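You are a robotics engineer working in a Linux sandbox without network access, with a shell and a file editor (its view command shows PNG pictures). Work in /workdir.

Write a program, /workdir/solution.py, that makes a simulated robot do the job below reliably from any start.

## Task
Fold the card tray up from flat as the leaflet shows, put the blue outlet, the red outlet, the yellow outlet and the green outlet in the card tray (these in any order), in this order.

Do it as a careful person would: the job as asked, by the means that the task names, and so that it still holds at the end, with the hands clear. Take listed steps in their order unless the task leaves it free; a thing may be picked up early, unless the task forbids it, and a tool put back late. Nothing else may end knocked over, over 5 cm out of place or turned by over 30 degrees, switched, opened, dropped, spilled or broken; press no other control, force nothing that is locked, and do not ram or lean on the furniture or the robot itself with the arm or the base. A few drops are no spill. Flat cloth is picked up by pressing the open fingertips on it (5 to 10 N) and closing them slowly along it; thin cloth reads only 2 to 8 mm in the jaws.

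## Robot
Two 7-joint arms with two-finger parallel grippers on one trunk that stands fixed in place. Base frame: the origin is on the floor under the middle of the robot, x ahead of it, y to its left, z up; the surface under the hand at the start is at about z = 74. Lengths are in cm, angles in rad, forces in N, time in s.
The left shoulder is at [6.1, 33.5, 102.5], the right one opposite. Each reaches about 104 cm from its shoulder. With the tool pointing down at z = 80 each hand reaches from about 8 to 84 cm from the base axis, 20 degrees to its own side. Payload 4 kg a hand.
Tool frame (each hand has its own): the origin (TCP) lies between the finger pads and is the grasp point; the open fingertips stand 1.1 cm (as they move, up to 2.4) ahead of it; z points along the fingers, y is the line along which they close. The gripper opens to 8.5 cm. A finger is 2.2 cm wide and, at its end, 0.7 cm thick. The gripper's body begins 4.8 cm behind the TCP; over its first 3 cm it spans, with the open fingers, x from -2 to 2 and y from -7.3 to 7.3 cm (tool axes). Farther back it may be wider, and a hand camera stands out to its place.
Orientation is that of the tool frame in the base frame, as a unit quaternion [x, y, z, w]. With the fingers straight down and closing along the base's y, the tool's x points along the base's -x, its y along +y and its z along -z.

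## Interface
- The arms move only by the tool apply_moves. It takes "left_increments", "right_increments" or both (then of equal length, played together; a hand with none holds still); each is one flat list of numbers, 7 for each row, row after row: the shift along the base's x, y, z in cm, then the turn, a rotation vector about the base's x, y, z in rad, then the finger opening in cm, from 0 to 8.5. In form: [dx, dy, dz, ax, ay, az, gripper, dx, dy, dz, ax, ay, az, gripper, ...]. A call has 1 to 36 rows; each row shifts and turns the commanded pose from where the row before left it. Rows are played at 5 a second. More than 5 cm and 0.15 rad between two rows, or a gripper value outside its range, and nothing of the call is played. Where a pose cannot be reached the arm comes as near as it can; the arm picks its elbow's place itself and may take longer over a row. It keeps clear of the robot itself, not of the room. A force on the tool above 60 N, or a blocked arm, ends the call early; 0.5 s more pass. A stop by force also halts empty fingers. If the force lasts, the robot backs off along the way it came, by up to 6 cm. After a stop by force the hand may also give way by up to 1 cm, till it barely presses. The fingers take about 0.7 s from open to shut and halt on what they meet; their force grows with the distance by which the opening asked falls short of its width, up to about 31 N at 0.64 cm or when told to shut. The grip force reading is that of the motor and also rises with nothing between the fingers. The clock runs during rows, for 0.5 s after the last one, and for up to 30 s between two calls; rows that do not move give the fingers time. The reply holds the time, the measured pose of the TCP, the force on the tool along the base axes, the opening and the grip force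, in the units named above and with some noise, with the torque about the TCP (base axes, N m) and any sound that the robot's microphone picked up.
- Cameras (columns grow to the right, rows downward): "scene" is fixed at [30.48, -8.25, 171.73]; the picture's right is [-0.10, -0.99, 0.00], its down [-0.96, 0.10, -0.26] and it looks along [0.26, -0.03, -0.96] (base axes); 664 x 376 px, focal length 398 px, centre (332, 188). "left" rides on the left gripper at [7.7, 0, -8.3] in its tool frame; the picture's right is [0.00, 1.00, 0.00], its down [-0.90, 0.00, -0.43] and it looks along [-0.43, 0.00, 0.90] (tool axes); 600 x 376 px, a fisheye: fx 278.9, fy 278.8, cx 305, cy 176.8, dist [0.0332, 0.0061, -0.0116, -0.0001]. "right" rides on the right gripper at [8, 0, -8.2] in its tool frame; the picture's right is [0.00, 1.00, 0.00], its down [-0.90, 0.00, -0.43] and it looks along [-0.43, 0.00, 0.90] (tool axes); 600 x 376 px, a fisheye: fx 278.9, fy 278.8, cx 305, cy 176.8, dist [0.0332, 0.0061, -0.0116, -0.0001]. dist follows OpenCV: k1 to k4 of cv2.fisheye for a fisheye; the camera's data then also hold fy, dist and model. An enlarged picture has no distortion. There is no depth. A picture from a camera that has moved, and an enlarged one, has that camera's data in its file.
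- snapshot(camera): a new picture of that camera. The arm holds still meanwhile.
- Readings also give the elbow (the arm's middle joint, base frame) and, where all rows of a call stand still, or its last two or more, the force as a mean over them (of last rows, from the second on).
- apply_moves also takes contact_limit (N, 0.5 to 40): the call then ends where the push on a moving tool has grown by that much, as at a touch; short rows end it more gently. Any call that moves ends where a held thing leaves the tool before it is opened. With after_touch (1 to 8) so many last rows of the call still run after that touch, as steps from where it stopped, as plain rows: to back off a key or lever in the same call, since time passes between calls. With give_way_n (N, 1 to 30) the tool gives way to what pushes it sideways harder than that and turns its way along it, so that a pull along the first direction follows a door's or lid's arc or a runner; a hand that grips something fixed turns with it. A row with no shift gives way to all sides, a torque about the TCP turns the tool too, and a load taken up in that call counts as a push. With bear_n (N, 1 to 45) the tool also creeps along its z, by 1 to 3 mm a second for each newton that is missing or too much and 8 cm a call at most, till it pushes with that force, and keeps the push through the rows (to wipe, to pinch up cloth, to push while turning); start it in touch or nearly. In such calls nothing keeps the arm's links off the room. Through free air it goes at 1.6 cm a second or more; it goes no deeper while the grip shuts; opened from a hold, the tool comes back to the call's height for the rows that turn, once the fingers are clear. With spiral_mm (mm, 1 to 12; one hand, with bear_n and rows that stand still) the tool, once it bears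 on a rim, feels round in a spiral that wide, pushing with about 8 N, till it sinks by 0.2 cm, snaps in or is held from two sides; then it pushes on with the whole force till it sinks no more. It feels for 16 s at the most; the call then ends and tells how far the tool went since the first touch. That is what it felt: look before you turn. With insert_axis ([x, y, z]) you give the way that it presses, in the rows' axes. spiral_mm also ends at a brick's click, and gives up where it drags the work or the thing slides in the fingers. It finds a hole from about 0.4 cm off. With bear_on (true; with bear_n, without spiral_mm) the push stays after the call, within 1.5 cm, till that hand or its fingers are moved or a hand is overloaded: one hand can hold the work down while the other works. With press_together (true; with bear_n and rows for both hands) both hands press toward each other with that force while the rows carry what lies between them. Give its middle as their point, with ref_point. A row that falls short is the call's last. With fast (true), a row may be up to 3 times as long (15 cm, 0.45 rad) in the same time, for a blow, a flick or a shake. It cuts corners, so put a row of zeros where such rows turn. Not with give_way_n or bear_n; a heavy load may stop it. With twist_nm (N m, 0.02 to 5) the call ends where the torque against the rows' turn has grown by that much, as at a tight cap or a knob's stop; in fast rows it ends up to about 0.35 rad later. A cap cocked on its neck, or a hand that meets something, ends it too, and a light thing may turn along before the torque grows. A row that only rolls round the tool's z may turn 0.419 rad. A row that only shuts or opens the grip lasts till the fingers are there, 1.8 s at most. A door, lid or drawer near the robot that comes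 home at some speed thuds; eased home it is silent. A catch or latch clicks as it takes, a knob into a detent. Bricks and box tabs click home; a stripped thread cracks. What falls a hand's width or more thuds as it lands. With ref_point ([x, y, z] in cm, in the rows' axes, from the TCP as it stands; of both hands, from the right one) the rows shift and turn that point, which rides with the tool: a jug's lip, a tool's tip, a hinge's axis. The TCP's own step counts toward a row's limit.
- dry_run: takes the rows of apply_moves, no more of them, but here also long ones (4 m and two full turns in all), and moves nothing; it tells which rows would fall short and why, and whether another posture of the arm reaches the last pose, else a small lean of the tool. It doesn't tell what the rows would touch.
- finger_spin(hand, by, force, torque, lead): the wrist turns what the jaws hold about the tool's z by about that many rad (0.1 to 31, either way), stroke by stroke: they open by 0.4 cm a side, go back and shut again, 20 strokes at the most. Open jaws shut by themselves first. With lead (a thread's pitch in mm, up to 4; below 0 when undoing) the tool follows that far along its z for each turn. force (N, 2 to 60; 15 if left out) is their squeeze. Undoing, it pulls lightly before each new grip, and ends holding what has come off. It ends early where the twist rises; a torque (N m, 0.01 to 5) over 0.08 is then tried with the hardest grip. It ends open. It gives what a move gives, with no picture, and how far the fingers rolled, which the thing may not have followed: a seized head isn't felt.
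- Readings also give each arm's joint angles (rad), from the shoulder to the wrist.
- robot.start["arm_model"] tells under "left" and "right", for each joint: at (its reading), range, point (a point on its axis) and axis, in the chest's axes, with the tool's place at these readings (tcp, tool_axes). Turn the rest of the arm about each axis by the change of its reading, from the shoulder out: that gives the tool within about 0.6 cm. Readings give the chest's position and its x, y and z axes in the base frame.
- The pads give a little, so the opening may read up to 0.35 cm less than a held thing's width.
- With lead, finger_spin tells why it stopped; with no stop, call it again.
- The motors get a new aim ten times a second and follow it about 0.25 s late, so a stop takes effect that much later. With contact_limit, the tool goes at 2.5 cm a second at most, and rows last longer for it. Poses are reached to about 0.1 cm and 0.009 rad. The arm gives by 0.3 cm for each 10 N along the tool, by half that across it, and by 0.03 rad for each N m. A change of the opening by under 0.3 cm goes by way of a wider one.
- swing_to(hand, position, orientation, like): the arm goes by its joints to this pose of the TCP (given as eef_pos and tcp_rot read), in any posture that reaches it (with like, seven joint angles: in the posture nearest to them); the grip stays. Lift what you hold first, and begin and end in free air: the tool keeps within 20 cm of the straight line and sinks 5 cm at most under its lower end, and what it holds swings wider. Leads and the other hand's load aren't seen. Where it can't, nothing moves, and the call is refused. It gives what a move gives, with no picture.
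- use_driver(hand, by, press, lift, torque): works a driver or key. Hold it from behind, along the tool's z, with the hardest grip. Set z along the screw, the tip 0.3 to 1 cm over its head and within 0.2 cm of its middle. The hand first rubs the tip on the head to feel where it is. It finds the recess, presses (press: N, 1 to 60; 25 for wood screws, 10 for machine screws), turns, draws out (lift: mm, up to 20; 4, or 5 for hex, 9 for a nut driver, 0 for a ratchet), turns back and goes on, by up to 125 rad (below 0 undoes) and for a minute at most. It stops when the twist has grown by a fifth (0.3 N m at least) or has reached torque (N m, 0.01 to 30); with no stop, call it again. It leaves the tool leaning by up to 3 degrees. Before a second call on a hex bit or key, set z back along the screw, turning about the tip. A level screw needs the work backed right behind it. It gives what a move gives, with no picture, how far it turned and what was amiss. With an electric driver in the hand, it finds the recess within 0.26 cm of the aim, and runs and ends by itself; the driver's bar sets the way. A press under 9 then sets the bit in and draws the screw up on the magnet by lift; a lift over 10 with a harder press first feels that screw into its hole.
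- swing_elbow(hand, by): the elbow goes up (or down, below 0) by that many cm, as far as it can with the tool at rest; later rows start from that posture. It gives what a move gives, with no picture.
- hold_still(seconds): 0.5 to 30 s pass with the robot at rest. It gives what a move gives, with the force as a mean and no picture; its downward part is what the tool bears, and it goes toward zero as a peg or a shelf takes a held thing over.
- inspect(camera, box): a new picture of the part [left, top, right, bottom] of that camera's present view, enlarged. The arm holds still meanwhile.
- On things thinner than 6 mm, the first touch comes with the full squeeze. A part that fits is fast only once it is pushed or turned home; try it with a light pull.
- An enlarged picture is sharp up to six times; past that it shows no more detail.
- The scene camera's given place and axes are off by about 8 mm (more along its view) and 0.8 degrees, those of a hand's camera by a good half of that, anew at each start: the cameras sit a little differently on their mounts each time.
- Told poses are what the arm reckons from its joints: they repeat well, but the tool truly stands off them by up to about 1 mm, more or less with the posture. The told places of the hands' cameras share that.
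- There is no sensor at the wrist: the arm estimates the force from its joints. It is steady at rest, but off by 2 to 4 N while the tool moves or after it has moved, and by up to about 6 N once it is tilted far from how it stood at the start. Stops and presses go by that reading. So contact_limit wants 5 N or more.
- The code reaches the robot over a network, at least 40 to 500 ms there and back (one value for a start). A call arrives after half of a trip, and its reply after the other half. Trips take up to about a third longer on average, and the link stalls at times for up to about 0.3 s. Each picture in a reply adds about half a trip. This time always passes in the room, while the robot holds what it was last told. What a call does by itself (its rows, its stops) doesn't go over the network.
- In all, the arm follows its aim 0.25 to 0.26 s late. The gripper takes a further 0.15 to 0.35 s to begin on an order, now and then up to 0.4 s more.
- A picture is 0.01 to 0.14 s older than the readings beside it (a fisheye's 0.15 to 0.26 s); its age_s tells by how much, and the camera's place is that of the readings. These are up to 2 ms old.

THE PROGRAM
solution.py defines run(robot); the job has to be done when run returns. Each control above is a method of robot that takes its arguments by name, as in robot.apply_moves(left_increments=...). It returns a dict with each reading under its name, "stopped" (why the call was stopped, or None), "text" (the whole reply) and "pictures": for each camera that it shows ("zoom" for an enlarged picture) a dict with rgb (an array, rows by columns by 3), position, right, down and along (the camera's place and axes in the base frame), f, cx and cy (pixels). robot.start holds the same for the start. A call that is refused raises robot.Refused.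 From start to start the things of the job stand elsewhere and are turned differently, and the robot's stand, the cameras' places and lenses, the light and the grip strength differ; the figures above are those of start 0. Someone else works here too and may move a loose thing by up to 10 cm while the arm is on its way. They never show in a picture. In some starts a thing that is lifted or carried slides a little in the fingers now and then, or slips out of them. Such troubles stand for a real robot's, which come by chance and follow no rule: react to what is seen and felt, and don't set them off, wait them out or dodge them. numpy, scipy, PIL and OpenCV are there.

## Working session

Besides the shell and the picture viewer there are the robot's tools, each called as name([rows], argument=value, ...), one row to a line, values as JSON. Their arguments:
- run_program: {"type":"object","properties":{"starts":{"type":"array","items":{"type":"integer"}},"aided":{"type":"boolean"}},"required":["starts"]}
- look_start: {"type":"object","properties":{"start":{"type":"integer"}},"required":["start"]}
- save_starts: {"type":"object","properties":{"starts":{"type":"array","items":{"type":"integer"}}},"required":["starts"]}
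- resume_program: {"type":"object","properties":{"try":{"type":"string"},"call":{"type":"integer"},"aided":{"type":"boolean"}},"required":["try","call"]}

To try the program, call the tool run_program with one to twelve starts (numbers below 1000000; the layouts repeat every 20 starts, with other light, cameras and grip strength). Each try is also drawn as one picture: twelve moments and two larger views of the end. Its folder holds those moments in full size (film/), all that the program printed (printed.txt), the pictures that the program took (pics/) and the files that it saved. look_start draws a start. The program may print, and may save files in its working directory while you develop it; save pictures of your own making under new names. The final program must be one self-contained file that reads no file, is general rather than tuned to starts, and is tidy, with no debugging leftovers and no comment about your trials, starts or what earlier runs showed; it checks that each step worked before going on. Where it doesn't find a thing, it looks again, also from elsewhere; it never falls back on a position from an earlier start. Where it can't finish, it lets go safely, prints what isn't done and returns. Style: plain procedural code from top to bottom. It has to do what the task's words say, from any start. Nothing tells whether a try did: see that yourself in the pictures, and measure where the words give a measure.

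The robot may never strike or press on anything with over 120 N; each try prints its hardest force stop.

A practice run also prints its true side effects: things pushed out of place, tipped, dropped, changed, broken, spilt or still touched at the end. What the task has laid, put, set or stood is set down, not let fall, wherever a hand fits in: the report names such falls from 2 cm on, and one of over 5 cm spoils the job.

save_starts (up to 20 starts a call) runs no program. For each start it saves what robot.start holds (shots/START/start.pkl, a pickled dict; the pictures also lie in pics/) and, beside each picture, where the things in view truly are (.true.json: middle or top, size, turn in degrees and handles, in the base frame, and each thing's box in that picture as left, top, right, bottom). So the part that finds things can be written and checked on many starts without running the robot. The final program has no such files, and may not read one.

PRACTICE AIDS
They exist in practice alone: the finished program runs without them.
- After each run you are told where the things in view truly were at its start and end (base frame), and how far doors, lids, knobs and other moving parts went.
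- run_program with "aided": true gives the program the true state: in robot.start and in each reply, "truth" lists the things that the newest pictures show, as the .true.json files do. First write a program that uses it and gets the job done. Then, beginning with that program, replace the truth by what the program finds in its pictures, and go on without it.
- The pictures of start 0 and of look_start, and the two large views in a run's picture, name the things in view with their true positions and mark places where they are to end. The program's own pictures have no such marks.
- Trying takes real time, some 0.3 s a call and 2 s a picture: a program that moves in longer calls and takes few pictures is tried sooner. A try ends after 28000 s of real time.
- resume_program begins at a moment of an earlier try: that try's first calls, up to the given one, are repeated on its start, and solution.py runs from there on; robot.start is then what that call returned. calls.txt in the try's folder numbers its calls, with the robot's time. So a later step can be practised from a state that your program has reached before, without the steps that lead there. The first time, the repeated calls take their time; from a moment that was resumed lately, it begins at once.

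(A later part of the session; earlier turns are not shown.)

run_program(starts=[107,108,109,110,111,112])

```text
start 107: the program ran to its end; ended at 1021 s after 436 calls; force stops 0; side effects: none; picture: runs/064_start107/film.png
truly, at the start (base frame, cm): card tray middle [58.7, 8.0, 74.1], turned -93.0 degrees; blue outlet middle [75.1, 2.7, 76.9], turned 87.0 degrees; card tray inside top [59.1, 8.0, 74.3], turned -93.0 degrees; red outlet middle [79.5, 11.8, 76.9], turned 38.0 degrees; yellow outlet middle [77.6, -9.3, 76.9], turned 68.0 degrees; green outlet middle [68.8, -16.4, 76.9], turned 85.0 degrees; card tray right inner wall middle [57.6, -13.6, 74.2], turned to 0.0 degrees (shut 90.0, open 0.0); card tray right wall top middle [57.8, -10.0, 74.2], turned to 0.0 degrees (shut 90.0, open 0.0); card tray right front ear middle [48.1, -5.0, 74.1], turned to 0.0 degrees (shut 90.0, open 0.0); card tray right outer wall middle [58.0, -6.2, 74.2], turned to 0.0 degrees (shut 90.0, open 0.0); card tray left front ear middle [49.4, 22.0, 74.1], turned to 0.0 degrees (shut 90.0, open 0.0); card tray front wall middle [48.6, 8.5, 74.1], turned to 0.0 degrees (shut 90.0, open 0.0); card tray right back ear middle [67.9, -6.0, 74.1], turned to 0.0 degrees (shut 90.0, open 0.0); card tray left outer wall middle [59.4, 22.2, 74.1], turned to 0.0 degrees (shut 90.0, open 0.0); card tray left wall top middle [59.5, 26.0, 74.1], turned to 0.0 degrees (shut 90.0, open 0.0); card tray left inner wall middle [59.7, 29.6, 74.1], turned to 0.0 degrees (shut 90.0, open 0.0)
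truly, at the end (base frame, cm): card tray middle [55.3, 14.8, 74.1], turned -95.0 degrees; blue outlet middle [52.9, 20.1, 77.2], turned 174.0 degrees; card tray inside top [55.7, 14.8, 74.3], turned -95.0 degrees; red outlet middle [58.5, 18.3, 77.2], turned -5.0 degrees; yellow outlet middle [57.9, 9.7, 77.2], turned -5.0 degrees; green outlet middle [51.9, 10.2, 77.2], turned -5.0 degrees; lamp barrel middle [65.4, -48.5, 75.6], turned -90.0 degrees; card tray left wall top middle [56.2, 25.3, 81.0], turned to 86.3 degrees (shut 90.0, open 0.0); card tray left front ear middle [52.3, 25.6, 77.6], turned to 89.6 degrees (shut 90.0, open 0.0); frosted lens middle [65.4, -57.5, 75.2], turned -90.0 degrees; card tray left outer wall middle [56.2, 25.6, 77.6], turned to 89.6 degrees (shut 90.0, open 0.0); card tray left inner wall middle [56.1, 24.9, 77.6], turned to 93.1 degrees (shut 90.0, open 0.0); glare ring middle [65.4, -66.5, 74.9], turned -90.0 degrees; card tray left back ear middle [60.0, 24.9, 77.6], turned to 89.6 degrees (shut 90.0, open 0.0)
truly, parts that move: card tray right inner wall turns from 90 (shut) to 0 (open) degrees: 0 at the start, 0 to 109.8 on the way, 93.3 at the end; card tray right wall top turns from 90 (shut) to 0 (open) degrees: 0 at the start, 0 to 97.9 on the way, 86.1 at the end; card tray right front ear turns from 90 (shut) to 0 (open) degrees: 0 at the start, -27.9 to 145.3 on the way, 89.6 at the end; card tray right outer wall turns from 90 (shut) to 0 (open) degrees: 0 at the start, 0 to 90.4 on the way, 89.6 at the end; card tray left front ear turns from 90 (shut) to 0 (open) degrees: 0 at the start, -27.9 to 143 on the way, 89.6 at the end; card tray front wall turns from 90 (shut) to 0 (open) degrees: 0 at the start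, 0 to 147 on the way, 85.8 at the end; card tray right back ear turns from 90 (shut) to 0 (open) degrees: 0 at the start, -26.3 to 143.4 on the way, 89.6 at the end; card tray left outer wall turns from 90 (shut) to 0 (open) degrees: 0 at the start, 0 to 90.4 on the way, 89.6 at the end
All done.

start 108: the program ran to its end; ended at 1154 s after 452 calls; force stops 0; side effects: none; picture: runs/064_start108/film.png
truly, at the start (base frame, cm): card tray middle [39.1, 3.3, 74.1], turned 122.0 degrees; blue outlet middle [50.5, 37.6, 76.9], turned -147.0 degrees; card tray inside top [38.8, 3.1, 74.3], turned 122.0 degrees; red outlet middle [58.2, 23.6, 76.9], turned -83.0 degrees; yellow outlet middle [60.8, 1.1, 76.9], turned 87.0 degrees; green outlet middle [74.1, -7.4, 76.9], turned -58.0 degrees; card tray left outer wall middle [46.6, -8.8, 74.1], turned to 0.0 degrees (shut 90.0, open 0.0); card tray left wall top middle [48.5, -12.0, 74.1], turned to 0.0 degrees (shut 90.0, open 0.0); card tray left inner wall middle [50.5, -15.1, 74.1], turned to 0.0 degrees (shut 90.0, open 0.0); card tray left front ear middle [54.6, -3.0, 74.1], turned to 0.0 degrees (shut 90.0, open 0.0); card tray left back ear middle [37.7, -13.4, 74.1], turned to 0.0 degrees (shut 90.0, open 0.0); card tray right front ear middle [40.5, 20.0, 74.1], turned to 0.0 degrees (shut 90.0, open 0.0); card tray front wall middle [47.7, 8.6, 74.1], turned to 0.0 degrees (shut 90.0, open 0.0); card tray back wall middle [30.5, -2.0, 74.1], turned to 0.0 degrees (shut 90.0, open 0.0); card tray right inner wall middle [27.7, 21.8, 74.1], turned to 0.0 degrees (shut 90.0, open 0.0); card tray right wall top middle [29.7, 18.6, 74.1], turned to 0.0 degrees (shut 90.0,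 open 0.0)
truly, at the end (base frame, cm): card tray middle [42.4, 10.3, 74.1], turned 105.0 degrees; blue outlet middle [38.0, 14.3, 77.2], turned -165.0 degrees; card tray inside top [42.0, 10.2, 74.3], turned 105.0 degrees; red outlet middle [40.3, 5.9, 77.2], turned -165.0 degrees; yellow outlet middle [46.6, 6.3, 77.2], turned 15.0 degrees; green outlet middle [44.4, 14.6, 77.2], turned 15.0 degrees; frosted lens middle [50.4, -52.5, 75.2], turned -90.0 degrees; lamp barrel middle [50.4, -43.5, 75.6], turned -90.0 degrees; glare ring middle [50.4, -61.5, 74.9], turned -90.0 degrees; heat sink middle [62.4, -50.5, 75.2], turned -90.0 degrees; diode board middle [60.4, -61.0, 74.9], turned -90.0 degrees; card tray right wall top middle [39.6, 20.4, 81.0], turned to 88.7 degrees (shut 90.0, open 0.0); card tray right front ear middle [43.4, 21.4, 77.6], turned to 89.6 degrees (shut 90.0, open 0.0); downlight bezel middle [55.4, -75.0, 77.3], turned -90.0 degrees; card tray right outer wall middle [39.5, 20.8, 77.6], turned to 89.6 degrees (shut 90.0, open 0.0); card tray right inner wall middle [39.7, 20.1, 77.6], turned to 90.7 degrees (shut 90.0, open 0.0)
truly, parts that move: card tray left outer wall turns from 90 (shut) to 0 (open) degrees: 0 at the start, 0 to 90.4 on the way, 89.6 at the end; card tray left wall top turns from 90 (shut) to 0 (open) degrees: 0 at the start, 0 to 98.5 on the way, 86.5 at the end; card tray left inner wall turns from 90 (shut) to 0 (open) degrees: 0 at the start, 0 to 109.4 on the way, 92.9 at the end; card tray left front ear turns from 90 (shut) to 0 (open) degrees: 0 at the start, -36.1 to 145.2 on the way, 89.6 at the end; card tray left back ear turns from 90 (shut) to 0 (open) degrees: 0 at the start, -27.9 to 145.4 on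 the way, 89.6 at the end; card tray right front ear turns from 90 (shut) to 0 (open) degrees: 0 at the start, -36.1 to 143.3 on the way, 89.6 at the end; card tray front wall turns from 90 (shut) to 0 (open) degrees: 0 at the start, 0 to 149.1 on the way, 86.1 at the end; card tray back wall turns from 90 (shut) to 0 (open) degrees: 0 at the start, 0 to 147.1 on the way, 86.1 at the end
All done.

start 109: the program ran to its end; ended at 1073 s after 413 calls; force stops 0; side effects: none; picture: runs/064_start109/film.png
truly, at the start (base frame, cm): card tray middle [40.1, -0.7, 74.1], turned -98.0 degrees; blue outlet middle [67.7, 24.2, 76.9], turned 162.0 degrees; card tray inside top [40.5, -0.8, 74.3], turned -98.0 degrees; red outlet middle [65.1, 10.0, 76.9], turned -111.0 degrees; yellow outlet middle [68.8, -3.8, 76.9], turned 26.0 degrees; green outlet middle [66.4, -20.0, 76.9], turned -12.0 degrees; card tray right back ear middle [48.2, -15.4, 74.1], turned to 0.0 degrees (shut 90.0, open 0.0); card tray right wall top middle [37.7, -18.5, 74.1], turned to 0.0 degrees (shut 90.0, open 0.0); card tray right outer wall middle [38.2, -14.8, 74.1], turned to 0.0 degrees (shut 90.0, open 0.0); card tray right inner wall middle [37.2, -22.2, 74.1], turned to 0.0 degrees (shut 90.0, open 0.0); card tray left inner wall middle [43.0, 20.7, 74.1], turned to 0.0 degrees (shut 90.0, open 0.0); card tray back wall middle [50.1, -2.1, 74.1], turned to 0.0 degrees (shut 90.0, open 0.0); card tray left wall top middle [42.5, 17.1, 74.1], turned to 0.0 degrees (shut 90.0, open 0.0); card tray left outer wall middle [42.0, 13.4, 74.1], turned to 0.0 degrees (shut 90.0, open 0.0); card tray left back ear middle [51.8, 11.3, 74.1], turned to 0.0 degrees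 (shut 90.0, open 0.0); card tray right front ear middle [28.5, -12.8, 74.1], turned to 0.0 degrees (shut 90.0, open 0.0)
truly, at the end (base frame, cm): card tray middle [41.1, 4.7, 74.1], turned -90.0 degrees; blue outlet middle [44.3, 9.6, 77.2], turned -180.0 degrees; card tray inside top [41.5, 4.7, 74.3], turned -90.0 degrees; red outlet middle [38.1, 9.6, 77.2], turned -179.0 degrees; yellow outlet middle [44.0, -0.3, 77.2], turned 0.0 degrees; green outlet middle [38.0, -0.3, 77.2], turned 1.0 degrees; lamp barrel middle [55.4, -58.5, 75.6], turned -90.0 degrees; frosted lens middle [55.4, -67.5, 75.2], turned -90.0 degrees; glare ring middle [55.4, -76.5, 74.9], turned -90.0 degrees; heat sink middle [67.4, -65.5, 75.2], turned -90.0 degrees; card tray left wall top middle [41.1, 15.2, 81.0], turned to 88.7 degrees (shut 90.0, open 0.0)
truly, parts that move: card tray right back ear turns from 90 (shut) to 0 (open) degrees: 0 at the start, -27.9 to 143.4 on the way, 89.6 at the end; card tray right wall top turns from 90 (shut) to 0 (open) degrees: 0 at the start, 0 to 97.4 on the way, 86.9 at the end; card tray right outer wall turns from 90 (shut) to 0 (open) degrees: 0 at the start, 0 to 90.4 on the way, 89.6 at the end; card tray right inner wall turns from 90 (shut) to 0 (open) degrees: 0 at the start, 0 to 109.8 on the way, 92.5 at the end; card tray left inner wall turns from 90 (shut) to 0 (open) degrees: 0 at the start, 0 to 109 on the way, 90.7 at the end; card tray back wall turns from 90 (shut) to 0 (open) degrees: 0 at the start, 0 to 147.1 on the way, 85.9 at the end; card tray left wall top turns from 90 (shut) to 0 (open) degrees: 0 at the start, 0 to 97.8 on the way, 88.7 at the end; card tray left outer wall turns from 90 (shut) to 0 (open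) degrees: 0 at the start, 0 to 90.4 on the way, 89.6 at the end
All done.

start 110: the program ran to its end; ended at 1075 s after 441 calls; force stops 0; side effects: none; picture: runs/064_start110/film.png
truly, at the start (base frame, cm): card tray middle [40.4, -5.9, 74.1], turned -74.0 degrees; blue outlet middle [53.4, 12.8, 76.9], turned 110.0 degrees; card tray inside top [40.8, -5.8, 74.3], turned -74.0 degrees; red outlet middle [64.8, 10.4, 76.9], turned 110.0 degrees; yellow outlet middle [61.5, 0.1, 76.9], turned 161.0 degrees; green outlet middle [62.0, -17.2, 76.9], turned -88.0 degrees; card tray right back ear middle [53.7, -16.1, 74.1], turned to 0.0 degrees (shut 90.0, open 0.0); card tray left back ear middle [46.3, 9.8, 74.1], turned to 0.0 degrees (shut 90.0, open 0.0); card tray right outer wall middle [44.4, -19.6, 74.1], turned to 0.0 degrees (shut 90.0, open 0.0); card tray right wall top middle [45.4, -23.2, 74.1], turned to 0.0 degrees (shut 90.0, open 0.0); card tray right inner wall middle [46.4, -26.7, 74.1], turned to 0.0 degrees (shut 90.0, open 0.0); card tray back wall middle [50.1, -3.1, 74.1], turned to 0.0 degrees (shut 90.0, open 0.0); card tray left wall top middle [35.5, 11.4, 74.1], turned to 0.0 degrees (shut 90.0, open 0.0); card tray left inner wall middle [34.5, 14.9, 74.1], turned to 0.0 degrees (shut 90.0, open 0.0); card tray left outer wall middle [36.5, 7.8, 74.1], turned to 0.0 degrees (shut 90.0, open 0.0); card tray right front ear middle [34.6, -21.6, 74.1], turned to 0.0 degrees (shut 90.0, open 0.0)
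truly, at the end (base frame, cm): card tray middle [36.0, 0.3, 74.1], turned -85.0 degrees; blue outlet middle [32.6, 5.1, 77.2], turned -175.0 degrees; card tray inside top [36.4, 0.4, 74.3], turned -85.0 degrees; red outlet middle [38.7, 5.5, 77.2], turned -175.0 degrees; yellow outlet middle [33.3, -3.6, 77.2], turned -174.0 degrees; green outlet middle [39.5, -3.1, 77.2], turned -175.0 degrees; lamp barrel middle [50.4, -63.5, 75.6], turned -90.0 degrees; frosted lens middle [50.4, -72.5, 75.2], turned -90.0 degrees; heat sink middle [62.4, -70.5, 75.2], turned -90.0 degrees; glare ring middle [50.4, -81.5, 74.9], turned -90.0 degrees
truly, parts that move: card tray right back ear turns from 90 (shut) to 0 (open) degrees: 0 at the start, -27.9 to 146.9 on the way, 89.6 at the end; card tray left back ear turns from 90 (shut) to 0 (open) degrees: 0 at the start, -27.9 to 146.1 on the way, 89.6 at the end; card tray right outer wall turns from 90 (shut) to 0 (open) degrees: 0 at the start, 0 to 90.4 on the way, 89.6 at the end; card tray right wall top turns from 90 (shut) to 0 (open) degrees: 0 at the start, 0 to 98.1 on the way, 88.9 at the end; card tray right inner wall turns from 90 (shut) to 0 (open) degrees: 0 at the start, 0 to 110.4 on the way, 90.5 at the end; card tray back wall turns from 90 (shut) to 0 (open) degrees: 0 at the start, 0 to 147 on the way, 86.5 at the end; card tray left wall top turns from 90 (shut) to 0 (open) degrees: 0 at the start, 0 to 98.1 on the way, 89.1 at the end; card tray left inner wall turns from 90 (shut) to 0 (open) degrees: 0 at the start, 0 to 109.2 on the way, 90.3 at the end
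All done.

start 111: the program ran to its end; ended at 970 s after 404 calls; force stops 0; side effects: none; picture: runs/064_start111/film.png
truly, at the start (base frame, cm): card tray middle [41.6, -3.9, 74.1], turned -56.0 degrees; blue outlet middle [62.4, 29.6, 76.9], turned 56.0 degrees; card tray inside top [41.9, -3.7, 74.3], turned -56.0 degrees; red outlet middle [61.0, 13.8, 76.9], turned -105.0 degrees; yellow outlet middle [63.9, 4.6, 76.9], turned -131.0 degrees; green outlet middle [66.2, -14.4, 76.9], turned -5.0 degrees; card tray left back ear middle [42.1, 12.8, 74.1], turned to 0.0 degrees (shut 90.0, open 0.0); card tray right wall top middle [51.8, -18.8, 74.1], turned to 0.0 degrees (shut 90.0, open 0.0); card tray right outer wall middle [49.7, -15.7, 74.1], turned to 0.0 degrees (shut 90.0, open 0.0); card tray right inner wall middle [53.9, -21.8, 74.1], turned to 0.0 degrees (shut 90.0, open 0.0); card tray right back ear middle [57.4, -9.5, 74.1], turned to 0.0 degrees (shut 90.0, open 0.0); card tray right front ear middle [41.0, -20.7, 74.1], turned to 0.0 degrees (shut 90.0, open 0.0); card tray back wall middle [49.9, 1.8, 74.1], turned to 0.0 degrees (shut 90.0, open 0.0); card tray left wall top middle [31.4, 10.9, 74.1], turned to 0.0 degrees (shut 90.0, open 0.0); card tray left outer wall middle [33.5, 7.8, 74.1], turned to 0.0 degrees (shut 90.0, open 0.0); card tray left inner wall middle [29.3, 13.9, 74.1], turned to 0.0 degrees (shut 90.0, open 0.0)
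truly, at the end (base frame, cm): card tray middle [43.1, 3.6, 74.1], turned -74.0 degrees; blue outlet middle [41.4, -2.0, 77.2], turned 16.0 degrees; card tray inside top [43.4, 3.7, 74.3], turned -74.0 degrees; red outlet middle [38.6, 7.7, 77.2], turned -166.0 degrees; yellow outlet middle [47.0, 0.9, 77.2], turned -165.0 degrees; green outlet middle [45.0, 8.0, 77.2], turned 15.0 degrees; lamp barrel middle [50.4, -53.5, 75.6], turned -90.0 degrees; frosted lens middle [50.4, -62.5, 75.2], turned -90.0 degrees; glare ring middle [50.4, -71.5, 74.9], turned -90.0 degrees; heat sink middle [62.4, -60.5, 75.2], turned -90.0 degrees; diode board middle [60.4, -71.0, 74.9], turned -90.0 degrees; card tray left wall top middle [40.2, 13.8, 81.0], turned to 88.8 degrees (shut 90.0, open 0.0)
truly, parts that move: card tray left back ear turns from 90 (shut) to 0 (open) degrees: 0 at the start, -37.3 to 145.3 on the way, 89.6 at the end; card tray right wall top turns from 90 (shut) to 0 (open) degrees: 0 at the start, 0 to 97.8 on the way, 87.3 at the end; card tray right outer wall turns from 90 (shut) to 0 (open) degrees: 0 at the start, 0 to 90.4 on the way, 89.6 at the end; card tray right inner wall turns from 90 (shut) to 0 (open) degrees: 0 at the start, 0 to 109.3 on the way, 92.1 at the end; card tray right back ear turns from 90 (shut) to 0 (open) degrees: 0 at the start, -37.3 to 144.5 on the way, 89.6 at the end; card tray right front ear turns from 90 (shut) to 0 (open) degrees: 0 at the start, -27.9 to 145.4 on the way, 89.6 at the end; card tray back wall turns from 90 (shut) to 0 (open) degrees: 0 at the start, 0 to 149.4 on the way, 86 at the end; card tray left wall top turns from 90 (shut) to 0 (open) degrees: 0 at the start, -0.1 to 97.7 on the way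, 88.8 at the end
All done.

start 112: the program ran to its end; ended at 1066 s after 415 calls; force stops 0; side effects: none; picture: runs/064_start112/film.png
truly, at the start (base frame, cm): card tray middle [48.4, -11.9, 74.1], turned -88.0 degrees; blue outlet middle [63.0, 23.7, 76.9], turned -113.0 degrees; card tray inside top [48.8, -11.8, 74.3], turned -88.0 degrees; red outlet middle [68.5, 0.3, 76.9], turned -55.0 degrees; yellow outlet middle [69.7, -9.4, 76.9], turned -162.0 degrees; green outlet middle [67.2, -19.1, 76.9], turned -67.0 degrees; card tray right wall top middle [49.0, -29.8, 74.1], turned to 0.0 degrees (shut 90.0, open 0.0); card tray right inner wall middle [49.1, -33.5, 74.1], turned to 0.0 degrees (shut 90.0, open 0.0); card tray right outer wall middle [48.9, -26.1, 74.1], turned to 0.0 degrees (shut 90.0, open 0.0); card tray right back ear middle [58.8, -25.1, 74.1], turned to 0.0 degrees (shut 90.0, open 0.0); card tray right front ear middle [38.9, -25.6, 74.1], turned to 0.0 degrees (shut 90.0, open 0.0); card tray back wall middle [58.5, -11.6, 74.1], turned to 0.0 degrees (shut 90.0, open 0.0); card tray left inner wall middle [47.8, 9.8, 74.1], turned to 0.0 degrees (shut 90.0, open 0.0); card tray left wall top middle [47.9, 6.1, 74.1], turned to 0.0 degrees (shut 90.0, open 0.0); card tray front wall middle [38.4, -12.2, 74.1], turned to 0.0 degrees (shut 90.0, open 0.0); card tray left outer wall middle [48.0, 2.4, 74.1], turned to 0.0 degrees (shut 90.0, open 0.0)
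truly, at the end (base frame, cm): card tray middle [47.6, -5.4, 74.1], turned -85.0 degrees; blue outlet middle [44.0, -0.9, 77.2], turned -174.0 degrees; card tray inside top [48.0, -5.4, 74.3], turned -85.0 degrees; red outlet middle [50.4, -1.5, 77.2], turned 6.0 degrees; yellow outlet middle [51.0, -8.9, 77.2], turned -174.0 degrees; green outlet middle [45.0, -10.7, 77.2], turned 6.0 degrees; lamp barrel middle [55.4, -58.5, 75.6], turned -90.0 degrees; frosted lens middle [55.4, -67.5, 75.2], turned -90.0 degrees; glare ring middle [55.4, -76.5, 74.9], turned -90.0 degrees; heat sink middle [67.4, -65.5, 75.2], turned -90.0 degrees; card tray right wall top middle [48.6, -15.9, 81.0], turned to 87.3 degrees (shut 90.0, open 0.0); card tray right front ear middle [44.8, -16.3, 77.6], turned to 89.6 degrees (shut 90.0, open 0.0)
truly, parts that move: card tray right wall top turns from 90 (shut) to 0 (open) degrees: 0 at the start, 0 to 97.9 on the way, 87.3 at the end; card tray right inner wall turns from 90 (shut) to 0 (open) degrees: 0 at the start, 0 to 108.6 on the way, 92.1 at the end; card tray right outer wall turns from 90 (shut) to 0 (open) degrees: 0 at the start, 0 to 90.4 on the way, 89.6 at the end; card tray right back ear turns from 90 (shut) to 0 (open) degrees: 0 at the start, -29.7 to 144.9 on the way, 89.6 at the end; card tray right front ear turns from 90 (shut) to 0 (open) degrees: 0 at the start, -27.9 to 144.4 on the way, 89.6 at the end; card tray back wall turns from 90 (shut) to 0 (open) degrees: 0 at the start, 0 to 147.6 on the way, 85.9 at the end; card tray left inner wall turns from 90 (shut) to 0 (open) degrees: 0 at the start, 0 to 108.8 on the way, 92.5 at the end; card tray left wall top turns from 90 (shut) to 0 (open) degrees: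 0 at the start, 0 to 97.6 on the way, 86.8 at the end
All done.
```

```bash
cd /workdir; cat > w/ends.py <<'Q'
import sys,glob,cv2,numpy as np,os
ims=[]
for d in sorted(sum([glob.glob('/workdir/runs/%s*'%a) for a in sys.argv[1:]],[])):
    ps=[p for p in sorted(glob.glob(d+'/pics/*.png'),key=lambda p:int(os.path.basename(p).split('_')[0])) if 'zoom' not in p]
    im=cv2.imread(ps[-1])[0:260,150:460].copy(); cv2.putText(im,d.split('start')[-1],(4,250),0,.7,(0,255,255),2); ims.append(im)
while len(ims)%3: ims.append(0*ims[0])
n=len(ims); c=4 if n%4==0 and n>6 else 3
cv2.imwrite('/workdir/w/o.png',np.vstack([np.hstack(ims[i:i+c]) for i in range(0,n,c)]))
Q
python3 w/ends.py 064
```

```text
(no output)
```

View /workdir/w/o.png

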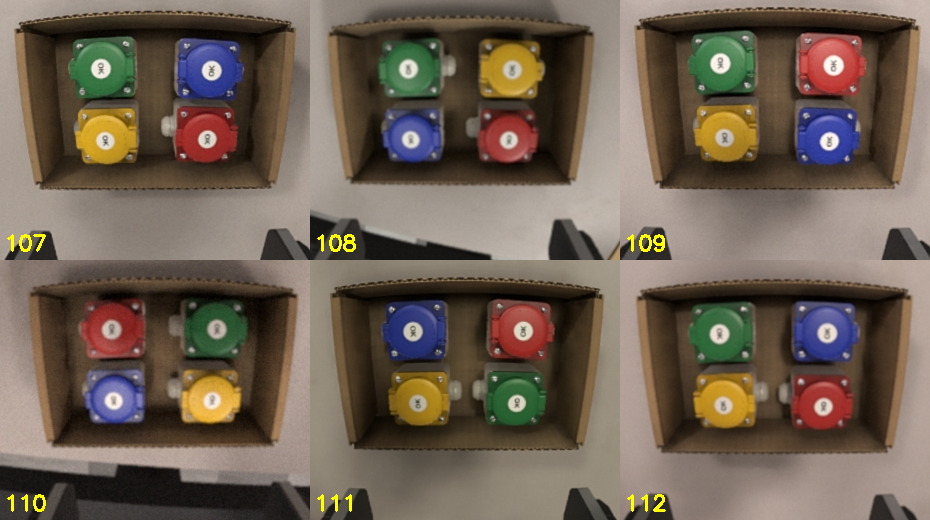

